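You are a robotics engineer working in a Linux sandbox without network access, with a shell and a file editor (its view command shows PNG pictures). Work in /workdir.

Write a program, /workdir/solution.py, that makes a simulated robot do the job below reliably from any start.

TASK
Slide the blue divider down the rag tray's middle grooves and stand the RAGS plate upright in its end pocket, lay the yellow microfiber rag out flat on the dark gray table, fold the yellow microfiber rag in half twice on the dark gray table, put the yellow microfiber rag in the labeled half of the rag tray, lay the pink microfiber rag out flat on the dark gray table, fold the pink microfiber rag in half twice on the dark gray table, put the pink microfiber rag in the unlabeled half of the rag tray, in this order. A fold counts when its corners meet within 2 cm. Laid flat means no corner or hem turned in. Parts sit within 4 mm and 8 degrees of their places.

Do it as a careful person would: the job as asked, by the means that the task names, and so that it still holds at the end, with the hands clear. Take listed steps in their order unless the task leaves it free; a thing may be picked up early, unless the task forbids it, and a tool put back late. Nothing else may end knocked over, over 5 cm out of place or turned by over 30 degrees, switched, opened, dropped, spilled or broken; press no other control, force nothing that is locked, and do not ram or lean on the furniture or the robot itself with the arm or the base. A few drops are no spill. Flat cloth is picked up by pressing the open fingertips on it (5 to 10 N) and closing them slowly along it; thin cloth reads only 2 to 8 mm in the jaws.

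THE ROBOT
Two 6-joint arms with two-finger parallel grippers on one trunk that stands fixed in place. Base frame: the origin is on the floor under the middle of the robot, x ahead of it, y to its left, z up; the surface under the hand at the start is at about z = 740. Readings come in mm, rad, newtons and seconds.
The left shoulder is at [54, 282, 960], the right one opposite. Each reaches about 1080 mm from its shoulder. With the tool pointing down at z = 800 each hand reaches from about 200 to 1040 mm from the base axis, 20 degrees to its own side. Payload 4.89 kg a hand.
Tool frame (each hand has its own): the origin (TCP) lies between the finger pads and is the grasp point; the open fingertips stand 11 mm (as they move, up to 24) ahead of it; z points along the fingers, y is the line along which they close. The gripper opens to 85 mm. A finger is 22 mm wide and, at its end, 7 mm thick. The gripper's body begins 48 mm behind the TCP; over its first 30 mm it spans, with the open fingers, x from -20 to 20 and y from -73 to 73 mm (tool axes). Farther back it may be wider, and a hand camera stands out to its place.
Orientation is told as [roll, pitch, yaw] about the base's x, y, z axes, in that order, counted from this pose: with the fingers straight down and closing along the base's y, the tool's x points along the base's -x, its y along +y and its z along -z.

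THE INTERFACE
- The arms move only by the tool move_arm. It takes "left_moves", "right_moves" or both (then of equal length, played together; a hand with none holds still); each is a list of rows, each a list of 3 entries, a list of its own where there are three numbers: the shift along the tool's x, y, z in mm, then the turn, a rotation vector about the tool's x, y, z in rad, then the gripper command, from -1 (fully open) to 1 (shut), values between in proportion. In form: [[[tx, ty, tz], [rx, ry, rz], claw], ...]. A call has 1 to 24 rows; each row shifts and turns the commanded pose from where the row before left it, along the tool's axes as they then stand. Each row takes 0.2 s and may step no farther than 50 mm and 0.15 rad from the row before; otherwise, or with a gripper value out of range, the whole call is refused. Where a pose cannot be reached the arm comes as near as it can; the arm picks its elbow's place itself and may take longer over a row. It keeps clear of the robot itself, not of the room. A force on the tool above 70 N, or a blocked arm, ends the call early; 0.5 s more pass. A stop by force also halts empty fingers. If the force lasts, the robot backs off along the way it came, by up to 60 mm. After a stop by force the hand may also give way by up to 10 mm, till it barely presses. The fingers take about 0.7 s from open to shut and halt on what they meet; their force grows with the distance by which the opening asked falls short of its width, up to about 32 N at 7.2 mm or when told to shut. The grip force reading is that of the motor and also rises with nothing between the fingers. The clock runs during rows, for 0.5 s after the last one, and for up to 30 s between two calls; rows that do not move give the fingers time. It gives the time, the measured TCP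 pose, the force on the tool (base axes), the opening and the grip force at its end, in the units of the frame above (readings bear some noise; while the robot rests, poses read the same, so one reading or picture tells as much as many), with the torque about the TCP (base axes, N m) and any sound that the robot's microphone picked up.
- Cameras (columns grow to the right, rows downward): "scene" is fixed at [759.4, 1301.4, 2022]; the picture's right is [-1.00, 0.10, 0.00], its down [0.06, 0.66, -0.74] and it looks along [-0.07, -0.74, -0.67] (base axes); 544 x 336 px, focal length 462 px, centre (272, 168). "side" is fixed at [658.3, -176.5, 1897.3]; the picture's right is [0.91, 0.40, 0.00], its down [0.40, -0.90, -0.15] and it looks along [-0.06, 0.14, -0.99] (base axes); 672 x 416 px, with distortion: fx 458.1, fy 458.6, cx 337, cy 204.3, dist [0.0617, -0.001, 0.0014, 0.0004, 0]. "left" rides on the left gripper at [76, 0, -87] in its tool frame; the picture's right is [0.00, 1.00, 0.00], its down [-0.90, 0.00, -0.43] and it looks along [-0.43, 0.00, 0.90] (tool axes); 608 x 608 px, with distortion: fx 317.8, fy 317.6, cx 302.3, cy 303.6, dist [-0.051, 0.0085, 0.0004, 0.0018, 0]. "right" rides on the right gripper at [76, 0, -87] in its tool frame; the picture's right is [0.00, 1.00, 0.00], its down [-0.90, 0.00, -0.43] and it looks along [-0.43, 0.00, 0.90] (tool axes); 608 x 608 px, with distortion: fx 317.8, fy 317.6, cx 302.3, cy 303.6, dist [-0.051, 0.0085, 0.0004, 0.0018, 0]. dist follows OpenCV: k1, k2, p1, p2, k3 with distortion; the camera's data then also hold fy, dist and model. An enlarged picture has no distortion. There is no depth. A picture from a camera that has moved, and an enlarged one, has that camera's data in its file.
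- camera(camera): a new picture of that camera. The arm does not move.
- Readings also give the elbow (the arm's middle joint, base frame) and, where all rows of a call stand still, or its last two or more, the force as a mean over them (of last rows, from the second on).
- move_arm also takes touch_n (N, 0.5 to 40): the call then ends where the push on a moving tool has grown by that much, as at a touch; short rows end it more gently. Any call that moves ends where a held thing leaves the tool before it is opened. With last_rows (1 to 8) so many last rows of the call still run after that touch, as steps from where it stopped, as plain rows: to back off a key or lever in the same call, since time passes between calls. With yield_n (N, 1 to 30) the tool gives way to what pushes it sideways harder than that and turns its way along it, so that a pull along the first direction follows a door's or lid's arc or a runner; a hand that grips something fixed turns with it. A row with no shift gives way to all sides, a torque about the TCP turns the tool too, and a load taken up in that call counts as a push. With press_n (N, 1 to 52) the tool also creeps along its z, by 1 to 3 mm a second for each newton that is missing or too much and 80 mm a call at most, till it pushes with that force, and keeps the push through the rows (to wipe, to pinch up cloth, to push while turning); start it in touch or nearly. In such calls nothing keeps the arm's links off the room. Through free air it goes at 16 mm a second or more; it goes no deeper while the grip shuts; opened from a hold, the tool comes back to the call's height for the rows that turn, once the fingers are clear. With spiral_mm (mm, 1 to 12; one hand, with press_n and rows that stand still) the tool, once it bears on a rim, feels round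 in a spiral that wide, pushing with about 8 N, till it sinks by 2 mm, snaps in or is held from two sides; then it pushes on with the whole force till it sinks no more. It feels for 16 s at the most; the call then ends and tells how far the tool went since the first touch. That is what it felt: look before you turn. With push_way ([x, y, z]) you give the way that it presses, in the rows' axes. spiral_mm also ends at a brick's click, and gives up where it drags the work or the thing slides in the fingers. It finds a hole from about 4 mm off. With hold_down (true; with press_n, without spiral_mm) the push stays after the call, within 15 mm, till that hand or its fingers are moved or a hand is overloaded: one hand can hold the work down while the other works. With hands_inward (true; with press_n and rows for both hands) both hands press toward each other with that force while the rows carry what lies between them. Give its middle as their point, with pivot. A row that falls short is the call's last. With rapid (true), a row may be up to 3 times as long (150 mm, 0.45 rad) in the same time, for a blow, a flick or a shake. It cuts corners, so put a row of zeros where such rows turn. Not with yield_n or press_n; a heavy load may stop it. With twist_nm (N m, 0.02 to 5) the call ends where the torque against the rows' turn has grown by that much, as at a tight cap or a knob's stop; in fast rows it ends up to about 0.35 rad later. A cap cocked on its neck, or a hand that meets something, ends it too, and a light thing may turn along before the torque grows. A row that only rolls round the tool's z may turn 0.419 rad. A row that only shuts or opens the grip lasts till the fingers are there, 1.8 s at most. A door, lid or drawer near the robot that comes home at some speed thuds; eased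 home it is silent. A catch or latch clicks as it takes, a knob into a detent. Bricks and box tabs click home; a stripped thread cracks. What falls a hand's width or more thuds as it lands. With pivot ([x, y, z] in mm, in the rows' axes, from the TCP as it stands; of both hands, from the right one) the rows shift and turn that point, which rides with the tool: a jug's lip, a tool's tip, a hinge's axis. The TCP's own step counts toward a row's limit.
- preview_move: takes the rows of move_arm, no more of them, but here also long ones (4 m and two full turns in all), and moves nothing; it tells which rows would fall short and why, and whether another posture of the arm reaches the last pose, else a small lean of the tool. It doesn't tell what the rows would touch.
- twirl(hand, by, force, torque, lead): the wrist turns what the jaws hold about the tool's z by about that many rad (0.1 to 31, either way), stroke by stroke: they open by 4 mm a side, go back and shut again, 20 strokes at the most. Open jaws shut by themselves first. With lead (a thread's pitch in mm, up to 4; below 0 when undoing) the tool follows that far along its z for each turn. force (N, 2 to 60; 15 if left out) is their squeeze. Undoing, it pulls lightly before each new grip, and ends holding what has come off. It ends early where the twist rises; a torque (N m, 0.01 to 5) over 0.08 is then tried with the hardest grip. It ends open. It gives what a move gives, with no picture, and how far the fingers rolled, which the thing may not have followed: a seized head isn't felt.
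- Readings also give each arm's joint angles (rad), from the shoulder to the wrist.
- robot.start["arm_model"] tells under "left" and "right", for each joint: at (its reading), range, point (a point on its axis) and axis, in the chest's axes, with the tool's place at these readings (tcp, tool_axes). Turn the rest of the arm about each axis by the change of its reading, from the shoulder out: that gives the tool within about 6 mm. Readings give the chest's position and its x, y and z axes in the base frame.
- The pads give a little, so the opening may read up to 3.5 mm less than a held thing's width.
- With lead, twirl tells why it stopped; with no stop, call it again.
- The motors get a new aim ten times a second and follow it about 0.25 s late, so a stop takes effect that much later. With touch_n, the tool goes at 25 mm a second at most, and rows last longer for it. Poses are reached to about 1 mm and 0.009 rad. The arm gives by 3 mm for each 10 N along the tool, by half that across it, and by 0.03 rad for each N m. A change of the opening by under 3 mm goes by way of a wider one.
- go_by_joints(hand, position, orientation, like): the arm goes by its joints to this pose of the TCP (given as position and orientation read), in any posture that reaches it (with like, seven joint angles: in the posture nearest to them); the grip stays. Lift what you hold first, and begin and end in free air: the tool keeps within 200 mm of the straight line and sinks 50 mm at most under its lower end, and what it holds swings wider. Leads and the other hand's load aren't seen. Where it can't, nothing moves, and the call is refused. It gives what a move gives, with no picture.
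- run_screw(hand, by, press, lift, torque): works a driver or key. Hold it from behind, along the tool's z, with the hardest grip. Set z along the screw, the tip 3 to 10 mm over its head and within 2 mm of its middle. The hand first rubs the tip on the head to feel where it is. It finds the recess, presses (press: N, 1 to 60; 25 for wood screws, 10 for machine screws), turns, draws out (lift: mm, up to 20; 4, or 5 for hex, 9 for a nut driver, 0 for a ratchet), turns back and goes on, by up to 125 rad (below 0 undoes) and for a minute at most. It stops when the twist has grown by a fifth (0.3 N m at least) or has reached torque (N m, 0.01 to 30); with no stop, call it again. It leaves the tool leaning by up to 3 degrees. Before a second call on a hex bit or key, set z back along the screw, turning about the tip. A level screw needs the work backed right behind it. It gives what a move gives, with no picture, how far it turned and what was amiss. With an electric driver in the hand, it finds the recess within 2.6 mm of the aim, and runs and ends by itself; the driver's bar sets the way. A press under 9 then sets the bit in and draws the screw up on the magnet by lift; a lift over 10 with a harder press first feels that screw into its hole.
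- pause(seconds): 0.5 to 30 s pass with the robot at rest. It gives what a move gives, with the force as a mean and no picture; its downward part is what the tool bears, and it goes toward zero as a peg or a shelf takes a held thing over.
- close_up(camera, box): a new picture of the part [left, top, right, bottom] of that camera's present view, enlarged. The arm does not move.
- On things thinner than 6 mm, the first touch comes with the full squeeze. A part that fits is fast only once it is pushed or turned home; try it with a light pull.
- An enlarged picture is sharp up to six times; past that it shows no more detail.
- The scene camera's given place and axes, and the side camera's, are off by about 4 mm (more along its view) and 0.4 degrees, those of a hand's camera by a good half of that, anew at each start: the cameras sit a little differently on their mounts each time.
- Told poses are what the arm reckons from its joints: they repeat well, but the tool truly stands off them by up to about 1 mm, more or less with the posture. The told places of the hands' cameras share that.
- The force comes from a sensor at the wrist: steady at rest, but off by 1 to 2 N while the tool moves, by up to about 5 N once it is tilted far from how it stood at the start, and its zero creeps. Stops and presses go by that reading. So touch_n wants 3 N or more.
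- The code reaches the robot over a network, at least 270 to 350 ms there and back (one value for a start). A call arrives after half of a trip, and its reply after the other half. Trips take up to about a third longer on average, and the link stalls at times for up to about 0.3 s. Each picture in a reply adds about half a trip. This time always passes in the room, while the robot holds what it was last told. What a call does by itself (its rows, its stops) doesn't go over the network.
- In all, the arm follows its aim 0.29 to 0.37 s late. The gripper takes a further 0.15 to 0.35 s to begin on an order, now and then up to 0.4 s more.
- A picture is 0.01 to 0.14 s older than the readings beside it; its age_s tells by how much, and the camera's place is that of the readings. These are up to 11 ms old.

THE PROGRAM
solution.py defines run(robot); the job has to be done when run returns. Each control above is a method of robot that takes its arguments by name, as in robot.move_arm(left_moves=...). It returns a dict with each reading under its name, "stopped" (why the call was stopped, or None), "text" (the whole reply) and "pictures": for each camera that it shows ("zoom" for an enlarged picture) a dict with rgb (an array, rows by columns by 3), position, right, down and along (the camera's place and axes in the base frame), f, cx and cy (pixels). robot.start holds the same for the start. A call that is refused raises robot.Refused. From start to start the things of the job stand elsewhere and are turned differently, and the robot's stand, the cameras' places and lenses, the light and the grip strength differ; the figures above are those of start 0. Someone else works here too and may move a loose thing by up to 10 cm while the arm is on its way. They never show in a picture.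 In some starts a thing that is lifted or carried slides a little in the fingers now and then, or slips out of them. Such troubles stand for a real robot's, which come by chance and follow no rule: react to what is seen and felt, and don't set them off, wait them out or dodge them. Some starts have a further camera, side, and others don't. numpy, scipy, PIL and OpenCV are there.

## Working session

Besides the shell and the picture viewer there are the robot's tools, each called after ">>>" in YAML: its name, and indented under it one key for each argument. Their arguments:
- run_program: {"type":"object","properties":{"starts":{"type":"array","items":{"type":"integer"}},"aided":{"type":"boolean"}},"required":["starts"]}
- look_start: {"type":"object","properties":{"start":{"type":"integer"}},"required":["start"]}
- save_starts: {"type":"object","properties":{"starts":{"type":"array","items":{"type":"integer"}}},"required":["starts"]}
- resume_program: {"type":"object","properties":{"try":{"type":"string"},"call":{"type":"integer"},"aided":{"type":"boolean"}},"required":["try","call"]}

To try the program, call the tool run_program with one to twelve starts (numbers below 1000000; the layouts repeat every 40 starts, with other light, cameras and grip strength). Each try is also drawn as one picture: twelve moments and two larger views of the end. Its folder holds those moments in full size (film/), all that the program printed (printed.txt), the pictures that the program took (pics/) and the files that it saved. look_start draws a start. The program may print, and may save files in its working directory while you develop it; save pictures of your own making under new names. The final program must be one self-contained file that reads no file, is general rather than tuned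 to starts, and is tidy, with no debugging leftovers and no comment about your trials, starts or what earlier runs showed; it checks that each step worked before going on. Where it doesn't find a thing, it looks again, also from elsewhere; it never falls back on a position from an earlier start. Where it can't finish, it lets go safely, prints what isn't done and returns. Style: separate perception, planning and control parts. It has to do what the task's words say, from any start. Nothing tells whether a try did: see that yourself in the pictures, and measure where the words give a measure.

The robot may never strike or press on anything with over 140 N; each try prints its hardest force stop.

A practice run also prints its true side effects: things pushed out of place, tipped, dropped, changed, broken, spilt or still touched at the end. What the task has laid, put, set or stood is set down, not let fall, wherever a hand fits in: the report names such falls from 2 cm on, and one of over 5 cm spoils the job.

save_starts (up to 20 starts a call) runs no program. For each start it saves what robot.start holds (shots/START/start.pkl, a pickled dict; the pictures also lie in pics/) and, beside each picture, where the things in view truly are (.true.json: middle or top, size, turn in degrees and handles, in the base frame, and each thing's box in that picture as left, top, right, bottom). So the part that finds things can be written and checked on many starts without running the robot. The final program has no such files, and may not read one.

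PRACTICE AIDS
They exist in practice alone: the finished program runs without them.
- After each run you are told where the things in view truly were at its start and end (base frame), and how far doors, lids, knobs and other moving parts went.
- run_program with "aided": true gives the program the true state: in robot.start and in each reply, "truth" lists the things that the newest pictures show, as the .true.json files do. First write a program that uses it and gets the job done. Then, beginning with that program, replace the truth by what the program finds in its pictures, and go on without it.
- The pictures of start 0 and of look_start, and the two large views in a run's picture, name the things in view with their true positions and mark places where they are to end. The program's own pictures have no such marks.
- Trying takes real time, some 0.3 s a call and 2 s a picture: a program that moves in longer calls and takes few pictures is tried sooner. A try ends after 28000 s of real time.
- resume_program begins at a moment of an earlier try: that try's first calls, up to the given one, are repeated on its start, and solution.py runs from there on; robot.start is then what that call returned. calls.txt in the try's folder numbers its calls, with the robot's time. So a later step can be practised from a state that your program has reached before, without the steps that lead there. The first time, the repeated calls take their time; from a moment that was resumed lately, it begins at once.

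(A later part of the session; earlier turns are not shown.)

```bash
cd /workdir && ls && wc -l src/*.py && cp -r src tmp/src_044 && cat build.py && cat src/a_base.py
```

```text
build.py
dev
mont.py
pics
runs
shots
solution.py
src
start0
summ.py
tmp
v
  175 src/a_base.py
   88 src/b1_pictures.py
  176 src/b2_rags.py
  197 src/b3_blocks.py
  151 src/c_kin.py
  115 src/d0_part_plan.py
  126 src/d1_cloth_plan.py
  119 src/d2_fold_plan.py
  107 src/e1_arms.py
  139 src/e2_scene.py
  149 src/f0_part_ctl.py
  339 src/f1_cloth_ctl.py
   35 src/g_job.py
 1916 total
import sys,glob,re
final='final' in sys.argv; tail=[a for a in sys.argv[1:] if a.endswith('.py')]
files=sorted(glob.glob('/workdir/src/[a-f]*.py'))+(tail or sorted(glob.glob('/workdir/src/g*.py')))
s=''.join(open(f).read() for f in files)
if final: s=''.join(l for l in s.splitlines(True) if not l.rstrip().endswith('#dev'))
else: s=s.replace('\nTABLE_Z = ',"import sys; sys.path.insert(0,'/workdir/dev'); import devlog as dev\nTABLE_Z = ",1)
open('/workdir/solution.py','w').write(s); compile(s,'solution.py','exec'); print(len(s.splitlines()),'lines')
"""Fits the rag tray's divider and plate, then flattens, folds and stows two rags.

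Parts of this file: geometry, perception, planning, control, the job.
Lengths are in mm, angles in rad and forces in N, all in the robot's base frame.
"""
import copy
import itertools
import re
from typing import Callable, NamedTuple

import cv2
import numpy as np
from scipy import ndimage, optimize
from scipy.spatial.transform import Rotation

TABLE_Z = 740.0
HANDS = ("left", "right")
SIDE = {"left": 1, "right": -1}


class Trouble(Exception):
    """A step did not go as planned."""


# ---------------------------------------------------------------- geometry

UP = np.array([0.0, 0.0, 1.0])
AHEAD = np.array([1.0, 0.0])
LEFT = np.array([0.0, 1.0])
UPRIGHT = np.zeros(2)
TOOL_DOWN = np.diag([-1.0, 1.0, -1.0])


def norm(v):
    return np.linalg.norm(v, axis=-1)


def unit(v):
    v = np.asarray(v, float)
    return v / np.maximum(norm(v), 1e-9)[..., None]


def across(v):
    """The level vector v, turned by a quarter turn to the left."""
    return np.stack([-v[..., 1], v[..., 0]], -1)


def heading(v):
    return np.arctan2(v[..., 1], v[..., 0])


def direction(angle):
    return np.stack([np.cos(angle), np.sin(angle)], -1)


def wrap(angle):
    return (angle + np.pi) % (2 * np.pi) - np.pi


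def at_height(xy, z):
    xy = np.asarray(xy, float)[..., :2]
    return np.concatenate([xy, np.broadcast_to(z, xy.shape[:-1])[..., None]], -1)


def turn(rotation_vector):
    return cv2.Rodrigues(np.asarray(rotation_vector, float))[0]


def rectangle(middle, angle, length, width):
    along = direction(angle)
    signs = np.array([[1, 1], [-1, 1], [-1, -1], [1, -1]]) / 2
    return middle[:2] + signs @ np.array([along * length, across(along) * width])


def turned(v, angle):
    return v * np.cos(angle) + across(v) * np.sin(angle)


def hull(points):
    return cv2.convexHull(np.asarray(points, np.float32))[:, 0].astype(float)


def gap_between(first, second):
    """The widest straight gap between two convex polygons; below zero where they overlap."""
    normals = unit(across(np.vstack([np.roll(p, 1, 0) - p for p in (first, second)])))
    a, b = first @ normals.T, second @ normals.T
    return np.maximum(b.min(0) - a.max(0), a.min(0) - b.max(0)).max()


class Block(NamedTuple):
    """A box that stands on the table, with its length along `angle`."""
    middle: np.ndarray
    angle: float
    size: np.ndarray

    @property
    def outline(self):
        return rectangle(self.middle, self.angle, *self.size[:2])

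    def reversed(self):
        return self._replace(angle=wrap(self.angle + np.pi))

    def facing(self, angle):
        """The same box, with the end that points nearer to this angle as its front end."""
        return self if np.cos(self.angle - angle) > 0 else self.reversed()

    def shifted(self, by):
        return self._replace(middle=self.middle + by)

    def world(self, points):
        """Points given along, across and above the box's middle on the table, in the base frame."""
        points = np.asarray(points, float)
        return at_height(self.middle + turned(points[..., :2], self.angle), TABLE_Z + points[..., 2])

    def distance(self, points):
        local = at_height(abs(turned(points[..., :2] - self.middle, -self.angle)), points[..., 2] - TABLE_Z)
        return norm(np.maximum(local - self.size * [0.5, 0.5, 1], 0))


def tip_reach(opening):
    """How far the fingertips stand ahead of the TCP at this opening."""
    return np.sqrt(57.3 ** 2 - (opening / 2 - 5.5) ** 2) - 32.8


class Pose(NamedTuple):
    """A hand's pose: turned by yaw, then with its wrist leant toward `lean` by that vector's length."""
    point: np.ndarray
    yaw: float = 0.0
    lean: np.ndarray = UPRIGHT
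    opening: float = 85.0
    rows: int = 1

    @property
    def axes(self):
        return turn(at_height(across(self.lean), 0)) @ turn(UP * self.yaw) @ TOOL_DOWN

    @property
    def tips(self):
        return self.point + self.axes[:, 2] * tip_reach(self.opening)

    def but(self, **changes):
        return self._replace(**{"rows": 1, **changes})

    def raised(self, by):
        return self.but(point=self.point + UP * by)

    def above(self, z):
        return self.raised(max(0.0, z - self.point[2]))

    def toward(self, other, share):
        return Pose(*(a + (b - a) * share for a, b in zip(self[:4], other[:4])))


def yaw_and_lean(axes):
    lean = -unit(axes[:2, 2]) * np.arctan2(norm(axes[:2, 2]), -axes[2, 2])
    return heading((turn(at_height(across(lean), 0)).T @ axes @ TOOL_DOWN)[:, 0]), lean


def tipped(yaw, lean, more):
    """Yaw and lean of a hand that is leant once more."""
    new_yaw, new_lean = yaw_and_lean(turn(at_height(across(more), 0)) @ Pose(None, yaw, lean).axes)
    return yaw + wrap(new_yaw - yaw), new_lean


def tips_at(xy, height, yaw, lean=UPRIGHT, opening=0.0, rows=1):
    """The pose with the fingertips' middle over xy and their lowest edge at this height over the table."""
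    axes = Pose(None, yaw, lean).axes
    sag = 11 * abs(axes[2, 0]) + (opening / 2 + 7) * abs(axes[2, 1])
    point = at_height(xy, TABLE_Z + height + sag) - axes[:, 2] * tip_reach(opening)
    return Pose(point, yaw, lean, opening, rows)


def closing_along(way):
    """The yaw at which the fingers close along this way; half a turn more does so too."""
    return heading(way) - np.pi / 2
```

```bash
cd /workdir && cat src/b1_pictures.py src/b3_blocks.py
```

```text
# ---------------------------------------------------------------- perception: pictures

class Picture:
    """A picture with its camera's model."""

    def __init__(self, data):
        self.rgb = np.ascontiguousarray(data["rgb"])
        self.eye = np.array(data["position"], float)
        self.axes = unit([data["right"], data["down"], data["along"]])
        self.focal = np.array([data["f"], data.get("fy", data["f"])], float)
        self.centre = np.array([data["cx"], data["cy"]], float)
        self.dist = np.array(data.get("dist", np.zeros(5)), float)
        self.size = np.array(self.rgb.shape[1::-1])

    def corrected(self, fix):
        """The picture with its camera shifted (mm) and turned (rad) along its own axes."""
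        other = copy.copy(self)
        other.eye, other.axes = self.eye + fix[:3] @ self.axes, turn(fix[3:]) @ self.axes
        return other

    def _distorted(self, flat):
        k1, k2, p1, p2, k3 = self.dist
        x, y = flat[..., 0], flat[..., 1]
        r = np.minimum(x * x + y * y, 3)
        gain = 1 + r * (k1 + r * (k2 + r * k3))
        return np.stack([x * gain + 2 * p1 * x * y + p2 * (r + 2 * x * x),
                         y * gain + p1 * (r + 2 * y * y) + 2 * p2 * x * y], -1)

    def pixels(self, points):
        seen = (np.asarray(points, float) - self.eye) @ self.axes.T
        return self.centre + self.focal * self._distorted(seen[..., :2] / np.maximum(seen[..., 2:], 1e-3))

    def rays(self, pixels):
        flat = wanted = (np.asarray(pixels, float) - self.centre) / self.focal
        for _ in range(6):
            flat = flat + wanted - self._distorted(flat)
        return at_height(flat, 1.0) @ self.axes

    def on_level(self, pixels, z):
        rays = self.rays(pixels)
        return self.eye[:2] + rays[..., :2] * ((z - self.eye[2]) / rays[..., 2:])

    def shows(self, points):
        pixels = self.pixels(points)
        return ((pixels > 3) & (pixels < self.size - 4)).all(-1)

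    def colours(self, points, image=None):
        pixels = self.pixels(points).astype(np.float32)
        return cv2.remap(self.rgb if image is None else image, pixels[..., 0], pixels[..., 1], cv2.INTER_LINEAR)

    def box_round(self, points):
        pixels = self.pixels(points)
        half = min(np.ptp(pixels, axis=0).max(), self.size.min()) / 2
        middle = np.clip((pixels.min(0) + pixels.max(0)) / 2, half, self.size - half)
        return [*(middle - half), *(middle + half)]


class TopView:
    """A picture redrawn as a map of one level, with +x up and +y to the left."""

    def __init__(self, picture, middle, half, z=TABLE_Z + 2, grain=1.0):
        self.middle, self.grain = np.array(middle[:2], float), grain
        self.half = np.ceil(np.broadcast_to(half, 2) / grain)
        rows, columns = np.mgrid[:2 * self.half[0], :2 * self.half[1]]
        self.points = self.world(np.stack([columns, rows], -1))
        self.rgb = picture.colours(at_height(self.points, z))
        self.shown = picture.shows(at_height(self.points, z))

    def world(self, pixels):
        return self.middle - (np.asarray(pixels, float)[..., ::-1] - self.half) * self.grain

    def pixel(self, points):
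        return (self.half - (np.asarray(points, float)[..., :2] - self.middle) / self.grain)[..., ::-1]


def colour_mask(rgb, colour):
    r, g, b = np.moveaxis(cv2.GaussianBlur(rgb, (0, 0), 0.7).astype(np.float32) + 4, -1, 0)
    if colour == "yellow":
        return (b < 0.56 * g) & (g > 0.78 * r) & (g < 1.2 * r) & (g > 30)
    return (g < 0.78 * r) & (b > 1.02 * g) & (r > 40)


def largest_outline(mask):
    closed = cv2.morphologyEx(mask.astype(np.uint8), cv2.MORPH_CLOSE, np.ones((3, 3)))
    contours, _ = cv2.findContours(closed, cv2.RETR_EXTERNAL, cv2.CHAIN_APPROX_NONE)
    return max(contours, key=cv2.contourArea)[:, 0] if contours else None


# ---------------------------------------------------------------- perception: table, tray, holder and parts

TABLE_SIZE = np.array([600.0, 1230.0])
TRAY_SIZE = np.array([384.0, 196.0, 48.5])
HOLDER_SIZE = np.array([210.0, 75.0, 28.0])
CAMERA_DOUBT = np.array([2.5, 2.5, 2.5, 0.005, 0.005, 0.005])


class Table(NamedTuple):
    front: float
    left: float
    half = TABLE_SIZE / 2

    @property
    def back(self):
        return self.front + TABLE_SIZE[0]

    @property
    def middle(self):
        return np.array([self.front, self.left]) + self.half * [1, -1]

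    @property
    def wall(self):
        return Block(np.array([self.back + 110, self.middle[1]]), 0.0, np.array([200.0, 4000.0, 2000.0]))


def brightness(rgb):
    return rgb.astype(np.float32).mean(-1)


def darkness(rgb):
    return -brightness(rgb)


def coldness(rgb):
    return rgb[..., 2].astype(np.float32) - rgb[..., 0]


def woodiness(rgb):
    rags = cv2.dilate((colour_mask(rgb, "yellow") | colour_mask(rgb, "pink")).astype(np.uint8), np.ones((5, 5)))
    return np.clip(-coldness(rgb), 0, None) * (1 - rags)


class Part(NamedTuple):
    """A flat part: where it stands in the holder, where it goes along the tray, and how deep it is gripped."""
    name: str
    length: float
    thickness: float
    feature: Callable
    in_holder: float
    in_tray: float
    seat_top: float
    grip: float

    def upright(self, middle, angle, top):
        return Block(middle[:2], angle, np.array([self.length, self.thickness, top]))

    def standing(self, holder):
        return self.upright(holder.world([0, self.in_holder, 0]), holder.angle, 64.0)

    def seated(self, tray):
        return self.upright(tray.world([self.in_tray, 0, 0]), tray.angle - np.pi / 2, self.seat_top)


PART_HEIGHT = 58.0
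DIVIDER = Part("divider", 188.0, 4.0, coldness, -22.0, 0.0, 61.0, 28.0)
PLATE = Part("plate", 70.0, 5.0, darkness, 22.0, 195.2, 69.0, 23.0)


def table_edge(picture, outward, span, along):
    """How far along `outward`, within the span, the colour changes most all along this stretch of the table's plane."""
    places = np.arange(*span, 0.5)
    points = at_height(np.outer(places, outward)[:, None] + np.outer(np.linspace(*along, 60), abs(across(outward))), TABLE_Z)
    colours = picture.colours(points, picture.rgb.astype(np.float32))
    change = ndimage.gaussian_filter1d(colours, 3, axis=0, order=1) / (ndimage.gaussian_filter1d(colours, 3, axis=0) + 10)
    shown = ndimage.minimum_filter1d(picture.shows(points), 25, axis=0)
    at, steepness = steepest_drops(norm(np.median(change * shown[..., None], axis=1))[None].cumsum(1) * -1, 0.5)
    if steepness[0] < 0.02:
        raise Trouble("the table's edge is not in view")
    return span[0] + 0.5 * at[0]


def search_block(picture, feature, size, middle, half):
    """Where a top of this size stands out most from its ground, and what share of its outline shows there."""
    grain = 3.0
    top = TopView(picture, middle, half, TABLE_Z + size[2], grain)
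    image = cv2.GaussianBlur(feature(top.rgb), (0, 0), 1.0)
    slope = -np.stack(np.gradient(image), -1) * cv2.erode(top.shown.astype(np.uint8), np.ones((7, 7)))[..., None]
    slope = (slope / np.hypot(norm(slope), 6)[..., None]).astype(np.float32)
    radius = int(norm(size[:2]) / 2 / grain) + 2
    best = (-1.0, None)
    for angle in np.arange(0, np.pi, 2 * grain / size[0]):
        kernel = np.zeros((2 * radius + 1, 2 * radius + 1, 2), np.float32)
        corners = rectangle(np.zeros(2), angle, *size[:2]) / grain
        for a, b in zip(np.roll(corners, 1, 0), corners):
            rows, columns = np.round(radius - np.linspace(a, b, int(norm(b - a)))).astype(int).T
            kernel[rows, columns] = across(unit(b - a))
        score = sum(cv2.filter2D(slope[..., i], -1, kernel[..., i], borderType=cv2.BORDER_CONSTANT) for i in (0, 1))
        at = np.unravel_index(score.argmax(), score.shape)
        if score[at] / norm(kernel).sum() > best[0]:
            best = score[at] / norm(kernel).sum(), Block(top.points[at], angle, size)
    return best[::-1]


class Edges(NamedTuple):
    """Pixels on the edges of a block's top, with the side (0 to 3, in quarter turns) that each belongs to."""
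    picture: Picture
    pixels: np.ndarray
    sides: np.ndarray

    def offsets(self, block, fix=np.zeros(6)):
        """How far outside the block's outline these edges lie."""
        points = self.picture.corrected(fix).on_level(self.pixels, TABLE_Z + block.size[2]) - block.middle
        return (points * direction(block.angle + self.sides * np.pi / 2)).sum(-1) - block.size[self.sides % 2] / 2

    def confirm(self, block, tolerance, fix=np.zeros(6)):
        """Whether edges lie on the block's outline both along and across it."""
        agree = self.sides[abs(self.offsets(block, fix)) < tolerance]
        return min((agree % 2 == 0).sum(), (agree % 2 == 1).sum()) >= 12


def steepest_drops(profiles, smoothing):
    """For each profile, where it falls most steeply, in steps, and how steeply."""
    drop = -ndimage.gaussian_filter1d(profiles, smoothing, axis=1, order=1, mode="nearest")
    at = drop[:, 1:-1].argmax(1) + 1
    before, peak, after = (drop[np.arange(len(at)), at + i] for i in (-1, 0, 1))
    inner = peak > np.maximum(drop[:, 0], drop[:, -1])
    return at + 0.5 * (after - before) / np.maximum(2 * peak - before - after, 1e-6) * inner, peak * inner


def find_edges(picture, feature, block, reach):
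    """The top's edges within this reach of where they are expected, on the sides whose faces the camera can't see."""
    image, z = feature(picture.rgb), TABLE_Z + block.size[2]
    step = 0.4 * (picture.eye[2] - z) / picture.focal[0]
    offsets = np.arange(-reach, reach, step)
    shares = np.linspace(-1, 1, 50)
    pixels, sides = [np.zeros((0, 2))], [np.zeros(0, int)]
    for side in range(4):
        outward, half = direction(block.angle + side * np.pi / 2), block.size[side % 2] / 2
        if (picture.eye[:2] - block.middle) @ outward > half + 1:
            continue
        extent = block.size[1 - side % 2] / 2
        line = block.middle + outward * half + np.outer(shares * (extent - min(12, extent * 0.6)), across(outward))
        points = at_height(line[:, None] + np.outer(offsets, outward), z)
        at, drop = steepest_drops(picture.colours(points, image), 2.0)
        good = picture.shows(points).all(1) & (drop > max(1.2, 0.3 * np.percentile(drop, 75)))
        if block.size is TRAY_SIZE and side % 2 == 0 and reach > 4:
            good &= abs(shares) > 0.48
        pixels.append(picture.pixels(at_height(line + np.outer(at * step - reach, outward), z))[good])
        sides.append(np.full(good.sum(), side))
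    return Edges(picture, np.vstack(pixels), np.hstack(sides))


def fit_edges(views, block, doubt=CAMERA_DOUBT * 1e-3):
    """The block's place and the camera's fix, within its doubt, that suit the edges of all views best."""
    def placed(x):
        return Block(block.middle + x[:2], block.angle + x[2] / 100, block.size)

    def misfit(x):
        return np.hstack([*(edges.offsets(placed(x), x[3:] * doubt) for edges in views), 0.3 * x[3:], 0.01 * x[:3]])

    x = optimize.least_squares(misfit, np.zeros(9), loss="soft_l1", f_scale=0.25).x
    return placed(x), x[3:] * doubt


def measure_block(picture, feature, block, tolerance=1.5):
    """The block's exact place, from a rough one; None unless its edges show both along and across."""
    for reach in (9, 9, 3):
        edges = find_edges(picture, feature, block, reach)
        block, _ = fit_edges([edges], block)
    return block if edges.confirm(block, tolerance) else None


def camera_fix(pictures, tray):
    """How the camera truly sits on the hand, from views of the tray all round; None if they don't agree."""
    fix = np.zeros(6)
    for reach in (22, 8, 3):
        views = [find_edges(picture.corrected(fix), brightness, tray, reach)._replace(picture=picture) for picture in pictures]
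        tray, fix = fit_edges(views, tray, CAMERA_DOUBT)
    return (fix, tray) if all(edges.confirm(tray, 0.8, fix) for edges in views) else None


def pocket_contrast(picture, tray):
    """How much the pocket's frame stands out from the table at the end of the tray that its angle points to."""
    def level(spans):
        points = [[[u, v, 30] for span in spans for v in np.linspace(*span, 10)] for u in np.arange(199, 201.6, 0.5)]
        return np.median(brightness(picture.colours(tray.world(points))), axis=1) + 5

    return np.log(level([(-34, 34)]) / level([(-62, -48), (48, 62)])).max()


def divider_contrast(picture, holder):
    """How much bluer than the rest it is where the divider would stand in the holder."""
    points = [[[u, v, 62] for u in (-80, -70, -60, -50, 50, 60, 70, 80)] for v in np.arange(-30, -14, 0.5)]
    return np.median(coldness(picture.colours(holder.world(points))), axis=1).max()
```

```bash
cd /workdir && cat src/b2_rags.py src/c_kin.py
```

```text
# ---------------------------------------------------------------- perception: rags

RAG_SIDE = 294.0


class Corner(NamedTuple):
    """A point of a rag's outline; trust tells how much it looks like one of the rag's own corners."""
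    index: int
    point: np.ndarray
    trust: float


class Side(NamedTuple):
    """The outline from one corner to another, with the cloth on its left."""
    first: Corner
    second: Corner
    points: np.ndarray
    hem: float

    @property
    def chord(self):
        return self.second.point - self.first.point

    @property
    def outward(self):
        return -across(unit(self.chord))

    @property
    def inward(self):
        """At each end, the way into the cloth along the rag's diagonal."""
        return (turned(unit(self.points[30] - self.points[6]), np.pi / 4),
                turned(unit(self.points[-30] - self.points[-6]), -np.pi / 4))

    @property
    def bulge(self):
        return abs((self.points - self.first.point) @ across(unit(self.chord))).max()

    @property
    def belly(self):
        """How far the side bulges outward."""
        return ((self.points - self.first.point) @ self.outward).max()

    @property
    def trust(self):
        return self.first.trust + self.second.trust + 1.5 * self.hem - abs(len(self.points) - RAG_SIDE + 15) / 110


def evenly_spaced(outline):
    """A closed outline, smoothed, turning left, with a point for each mm."""
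    outline = ndimage.gaussian_filter1d(outline, 2, axis=0, mode="wrap")
    if cv2.contourArea(outline.astype(np.float32), True) < 0:
        outline = outline[::-1]
    run = np.cumsum(norm(outline - np.roll(outline, 1, 0)))
    return np.stack([np.interp(np.arange(run[-1]), run, outline[:, i], period=run[-1]) for i in (0, 1)], -1)


def fit_line(points):
    """The line (a, b, c) with a x + b y + c = 0 through most of the points."""
    dx, dy, x, y = cv2.fitLine(np.asarray(points, np.float32), cv2.DIST_L1, 0, 0.01, 0.01).ravel()
    return np.array([-dy, dx, dy * x - dx * y], float)


def side_lengths(corners):
    return norm(np.roll(corners, -1, 0) - corners)


def rag_outline(picture, colour, middle, half, grain):
    top = TopView(picture, middle, half, grain=grain)
    pixels = largest_outline(colour_mask(top.rgb, colour))
    if pixels is None or cv2.contourArea(pixels) * grain ** 2 < 4000:
        return None
    return evenly_spaced(top.world(pixels))


class RagView:
    """A rag as a hand's camera sees it from above."""

    def __init__(self, picture, colour, middle, half=300):
        self.picture, self.colour = picture, colour
        self.outline = rag_outline(picture, colour, middle, half, 0.5)
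        if self.outline is None:
            raise Trouble(f"the {colour} rag is not in view")
        self.area = cv2.contourArea(self.outline.astype(np.float32))
        self.middle = (self.outline.min(0) + self.outline.max(0)) / 2
        moments = cv2.moments(self.outline.astype(np.float32))
        self.centroid = np.array([moments["m10"], moments["m01"]]) / moments["m00"]
        self.hem = self._hem()

    def _hem(self):
        """For each point of the outline, how clearly the hem, which is of a richer colour, runs along it (0 to 1)."""
        inward = across(unit(np.roll(self.outline, -3, 0) - np.roll(self.outline, 3, 0)))

        def paleness(depths):
            colours = self.picture.colours(at_height(self.outline + inward * depths[:, None, None], TABLE_Z + 2))
            colours = ndimage.gaussian_filter1d(colours.mean(0) + 1.0, 3, axis=0, mode="wrap")
            return np.log(colours.min(1) / colours.max(1))

        return np.clip((paleness(np.arange(6.5, 13, 0.5)) - paleness(np.arange(2, 4, 0.5)) - 0.01) / 0.05, 0, 1)

    def stretch(self, first, last):
        return np.arange(first, last) % len(self.outline)

    def corners(self):
        before, after = self.outline - np.roll(self.outline, 13, 0), np.roll(self.outline, -13, 0) - self.outline
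        bend = wrap(heading(after) - heading(before))
        found = []
        for i in np.flatnonzero((bend == ndimage.maximum_filter1d(bend, 25, mode="wrap")) & (bend > 0.6)):
            arms = self.stretch(i - 27, i - 4)[::-1], self.stretch(i + 5, i + 28)
            ways = [unit(self.outline[arm[-4]] - self.outline[arm[0]]) for arm in arms]
            angle = np.arccos(ways[0] @ ways[1])
            sharp = np.clip((bend[i] / (np.pi - angle) - 0.7) / 0.2, 0, 1)
            square = np.exp(-((angle - np.pi / 2) / 0.45) ** 2)
            hems = [self.hem[arm].mean() for arm in arms]
            trust = square * (0.5 + 0.5 * sharp) * (0.2 + 0.3 * max(hems) + 0.5 * min(hems))
            found.append(Corner(i, self.outline[i], trust))
        return found

    def sides(self):
        """Stretches of the outline from corner to corner, those most like a side of the rag first."""
        found = []
        for a, b in itertools.permutations(self.corners(), 2):
            between = self.stretch(a.index, a.index + (b.index - a.index) % len(self.outline))
            if 140 < len(between) < 380 and norm(a.point - b.point) > 110:
                found.append(Side(a, b, self.outline[between], self.hem[between].mean()))
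        return sorted(found, key=lambda side: -side.trust)

    def frame(self, way=-AHEAD):
        """Where the outline's four sides meet: near right, far right, far left, near left, as seen from this way."""
        corners = cv2.boxPoints(cv2.minAreaRect(self.outline.astype(np.float32))).astype(float)
        for _ in range(2):
            lines = []
            for a, b in zip(np.roll(corners, 1, 0), corners):
                along = unit(b - a)
                share = (self.outline - a) @ along / norm(b - a)
                near = (abs(share - 0.5) < 0.35) & (abs((self.outline - a) @ across(along)) < 40)
                lines.append(fit_line(self.outline[near] if near.sum() > 20 else [a, b]))
            meets = np.cross(lines, np.roll(lines, -1, 0))
            if abs(meets[:, 2]).min() > 0.5:
                corners = meets[:, :2] / meets[:, 2:]
        corners = corners[np.argsort(heading(corners - corners.mean(0)))]
        return np.roll(corners, -np.argmax(corners @ turned(way, np.pi / 4)), 0)

    def missing(self, corners):
        """How far the outline stays from each of these corners."""
        return norm(self.outline - corners[:, None]).min(1)

    def is_square(self):
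        """Whether the rag shows its whole square with its hem, but perhaps for the corners."""
        return (side_lengths(self.frame()).min() > 0.95 * RAG_SIDE and self.area > 0.92 * RAG_SIDE ** 2
                and self.hem.mean() > 0.8)

    def is_flat(self):
        frame = self.frame()  #dev
        dev.note('flat?', side_lengths(frame), self.missing(frame), round(self.area / RAG_SIDE ** 2, 3), round(self.hem.mean(), 2))  #dev
        return self.is_square() and self.area > 0.97 * RAG_SIDE ** 2 and self.missing(self.frame()).max() < 8

    def is_folded(self, layers):
        """Whether the outline is that of so many layers which lie on each other."""
        frame = self.frame()
        excess = np.sort(side_lengths(frame)) - RAG_SIDE / np.array([2, 2, layers / 2, layers / 2])
        dev.note('folded?', side_lengths(frame), self.missing(frame), round(self.area * layers / RAG_SIDE ** 2, 3))  #dev
        return abs(excess).max() < 18 and self.missing(frame).max() < 18 and self.area * layers > 0.92 * RAG_SIDE ** 2


def corner_rise(picture, colour, corner, along, outward):
    """How far a side's end seems to jut out, in a slanting view from within the rag: about as far as it stands up."""
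    outline = rag_outline(picture, colour, corner + along * 40, 75, 0.5)
    if outline is None:
        return 0.0
    run, out = (outline - corner) @ along, (outline - corner) @ outward
    straight, end = (out > -25) & (abs(run - 65) < 28), (out > -25) & (run < 37)
    if min(straight.sum(), end.sum()) < 20:
        return 0.0
    return (out - np.polyval(np.polyfit(run[straight], out[straight], 1), run))[end].max()


# ---------------------------------------------------------------- planning: the arms

ARM_BASE = {"left": np.array([60.0, 420.0, 960.0]), "right": np.array([60.0, -420.0, 960.0])}
UPPER_ARM, FOREARM = 425.0, 392.0
WRIST_RANGE = 2.98


class Posture(NamedTuple):
    spare_reach: float
    swivel: float
    roll: float
    links: np.ndarray


def posture(hand, pose):
    """The arm's elbow-up posture for a pose, with its wrist, forearm and upper arm as balls (x, y, z, radius)."""
    mirror = np.array([1.0, -SIDE[hand], 1.0])
    axes = pose.axes
    tool_x, tool_z = mirror * axes[:, 0], mirror * axes[:, 2]
    wrist = mirror * (pose.point - ARM_BASE[hand]) - 242 * tool_z
    swivel = heading(wrist) - np.arcsin(min(1.0, 134 / norm(wrist[:2])))
    out = np.array([np.cos(swivel), np.sin(swivel), 0.0])
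    inward = np.array([-out[1], out[0], 0.0])
    link = unit(np.cross(tool_z, inward))
    joint = wrist - 100 * link
    span = np.hypot(joint @ out, joint[2])
    bend = np.arccos(np.clip((UPPER_ARM ** 2 + span ** 2 - FOREARM ** 2) / (2 * UPPER_ARM * span), -1, 1))
    rise = np.arctan2(joint[2], joint @ out) + bend
    elbow = UPPER_ARM * (np.cos(rise) * out + np.sin(rise) * UP)
    forearm = np.linspace(joint - 127 * inward, elbow, 5)
    upper_arm = np.linspace(0 * elbow, elbow, 7)[:5] + 138 * inward
    balls = ARM_BASE[hand] + mirror * np.vstack([wrist, joint, joint - 64 * inward, forearm, upper_arm])
    roll = np.arctan2(-tool_x @ np.cross(tool_z, link), -tool_x @ link)
    return Posture(UPPER_ARM + FOREARM - span, swivel, roll, np.column_stack([balls, np.full(len(balls), 62.0)]))


def hand_balls(pose):
    """The gripper and its camera as balls (x, y, z, radius)."""
    half = pose.opening / 2
    balls = np.array([[0, s * y, z, r] for s in (1, -1) for y, z, r in (
        (half + 3, tip_reach(pose.opening) - 12, 12), (half + 12, -20, 17), (34 + 0.4 * half, -60, 24))]
        + [[0, 0, -100, 44], [0, 0, -150, 48], [0, 0, -195, 50], [76, 0, -95, 34]], float)
    balls[:, :3] = pose.point + balls[:, :3] @ pose.axes.T
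    return balls


def clearance(poses):
    """The gap between the two arms."""
    a, b = (np.vstack([hand_balls(poses[h]), posture(h, poses[h]).links]) for h in HANDS)
    return (norm(a[:, None, :3] - b[None, :, :3]) - a[:, None, 3] - b[None, :, 3]).min()


def unwound(hand, pose):
    """The same pose with the yaw that the wrist reaches without passing its stop."""
    arm = posture(hand, pose)
    yaw = SIDE[hand] * (arm.roll - arm.swivel)
    return pose._replace(yaw=yaw + wrap(pose.yaw - yaw))


def within_reach(hand, pose):
    arm = posture(hand, pose)
    wrist, joint = arm.links[:2, :3]
    cramped = (UPPER_ARM + FOREARM - arm.spare_reach < (160 if joint[2] > 905 else 178)
               or norm(wrist[:2] - ARM_BASE[hand][:2]) < 170)
    on_trunk = arm.links[1:4, 0].min() < 235 and joint[2] < 865
    return arm.spare_reach > 14 and abs(arm.roll) < WRIST_RANGE and not cramped and not on_trunk


def clear_of(blocks, hand, pose):
    balls = np.vstack([hand_balls(pose), posture(hand, pose).links])
    return all((block.distance(balls[:, :3]) > balls[:, 3]).all() for block in blocks)


def reaching(hand, make, sideways=None, most=0.75):
    """make(lean) with the least lean toward the arm's base that brings it in reach.

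    With sideways, the wrist leans only along that line."""
    way = unit(ARM_BASE[hand][:2] - make(UPRIGHT).point[:2])
    if sideways is not None:
        way = sideways * np.sign(sideways @ way)
    for amount in np.arange(0, most, 0.05):
        pose = make(way * amount)
        if posture(hand, pose).spare_reach > 20:
            break
    return pose


def steps(starts, paths, length=45.0, angle=0.135):
    """Cuts paths (hand: poses, played together) into rows of at most this length and angle."""
    now = dict(starts)
    for goals in itertools.zip_longest(*paths.values()):
        goals = {h: now[h].but() if g is None else unwound(h, g) for h, g in zip(paths, goals)}
        count = int(np.ceil(max(
            max(g.rows, norm(g.point - now[h].point) / length,
                np.hypot(g.yaw - now[h].yaw, norm(g.lean - now[h].lean)) / angle)
            for h, g in goals.items())))
        for row in range(1, count + 1):
            yield {**now, **{h: now[h].toward(g, row / count) for h, g in goals.items()}}
        now.update(goals)


def passable(starts, paths, gap=8.0):
    """Whether the arms reach all along these paths and keep clear of each other."""
    if not all(within_reach(h, pose) for h, path in paths.items() for pose in path[1:]):
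        return False
    gap = min(gap, clearance(starts) - 1)
    return all(clearance(row) > gap and all(abs(posture(h, row[h]).roll) < WRIST_RANGE + 0.05 for h in paths)
               for row in steps(starts, paths, 60, 0.4))


def untwisted(hand, path):
    """Whether the wrist can follow the path's yaws without a turn the long way round."""
    return np.ptp([unwound(hand, pose).yaw - pose.yaw for pose in path]) < 0.1


def followable(hand, path, blocks=()):
    return untwisted(hand, path) and all(within_reach(hand, pose) and clear_of(blocks, hand, pose) for pose in path)


TRAVEL_Z = 860.0


def rest_pose(hand, others=()):
    """Where an idle hand waits, well aside of these poses of the other one."""
    aside = max([430.0, *(SIDE[hand] * pose.point[1] + 350 for pose in others)])
    return Pose(np.array([480.0, SIDE[hand] * aside, 1000.0]))


def aloft(hand, pose, z=TRAVEL_Z, shift=UPRIGHT):
    """The pose, shifted and raised to z at least, and leant as far as it takes to stay in reach."""
    moved = pose.but(point=pose.point + at_height(shift, 0)).above(z)
    return reaching(hand, lambda more: moved.but(lean=pose.lean + more))


def ways_through_air(starts, goals):
    """Paths to the goals, the shortest first: straight, with the hands drawn apart to turn, by way of rest."""
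    rise = {h: aloft(h, starts[h], np.clip(goals[h].point[2], TRAVEL_Z - 30, TRAVEL_Z)) for h in goals}
    over = {h: aloft(h, goals[h], TRAVEL_Z - 30) for h in goals}
    yield {h: [rise[h], over[h], goals[h]] for h in goals}

    def apart(poses, by):
        left, right = (poses.get(h, starts[h]).point[:2] for h in HANDS)
        return {h: aloft(h, poses[h], shift=unit(left - right) * SIDE[h] * by) for h in goals}

    for by in (50, 110):
        first, second = apart(rise, by), apart(over, by)
        yield {h: [rise[h], first[h], second[h], over[h], goals[h]] for h in goals}
    first, second = apart(rise, 40), apart(over, 40)
    yield {h: [rise[h], first[h], rest_pose(h).but(opening=goals[h].opening), second[h], goals[h]] for h in goals}
```

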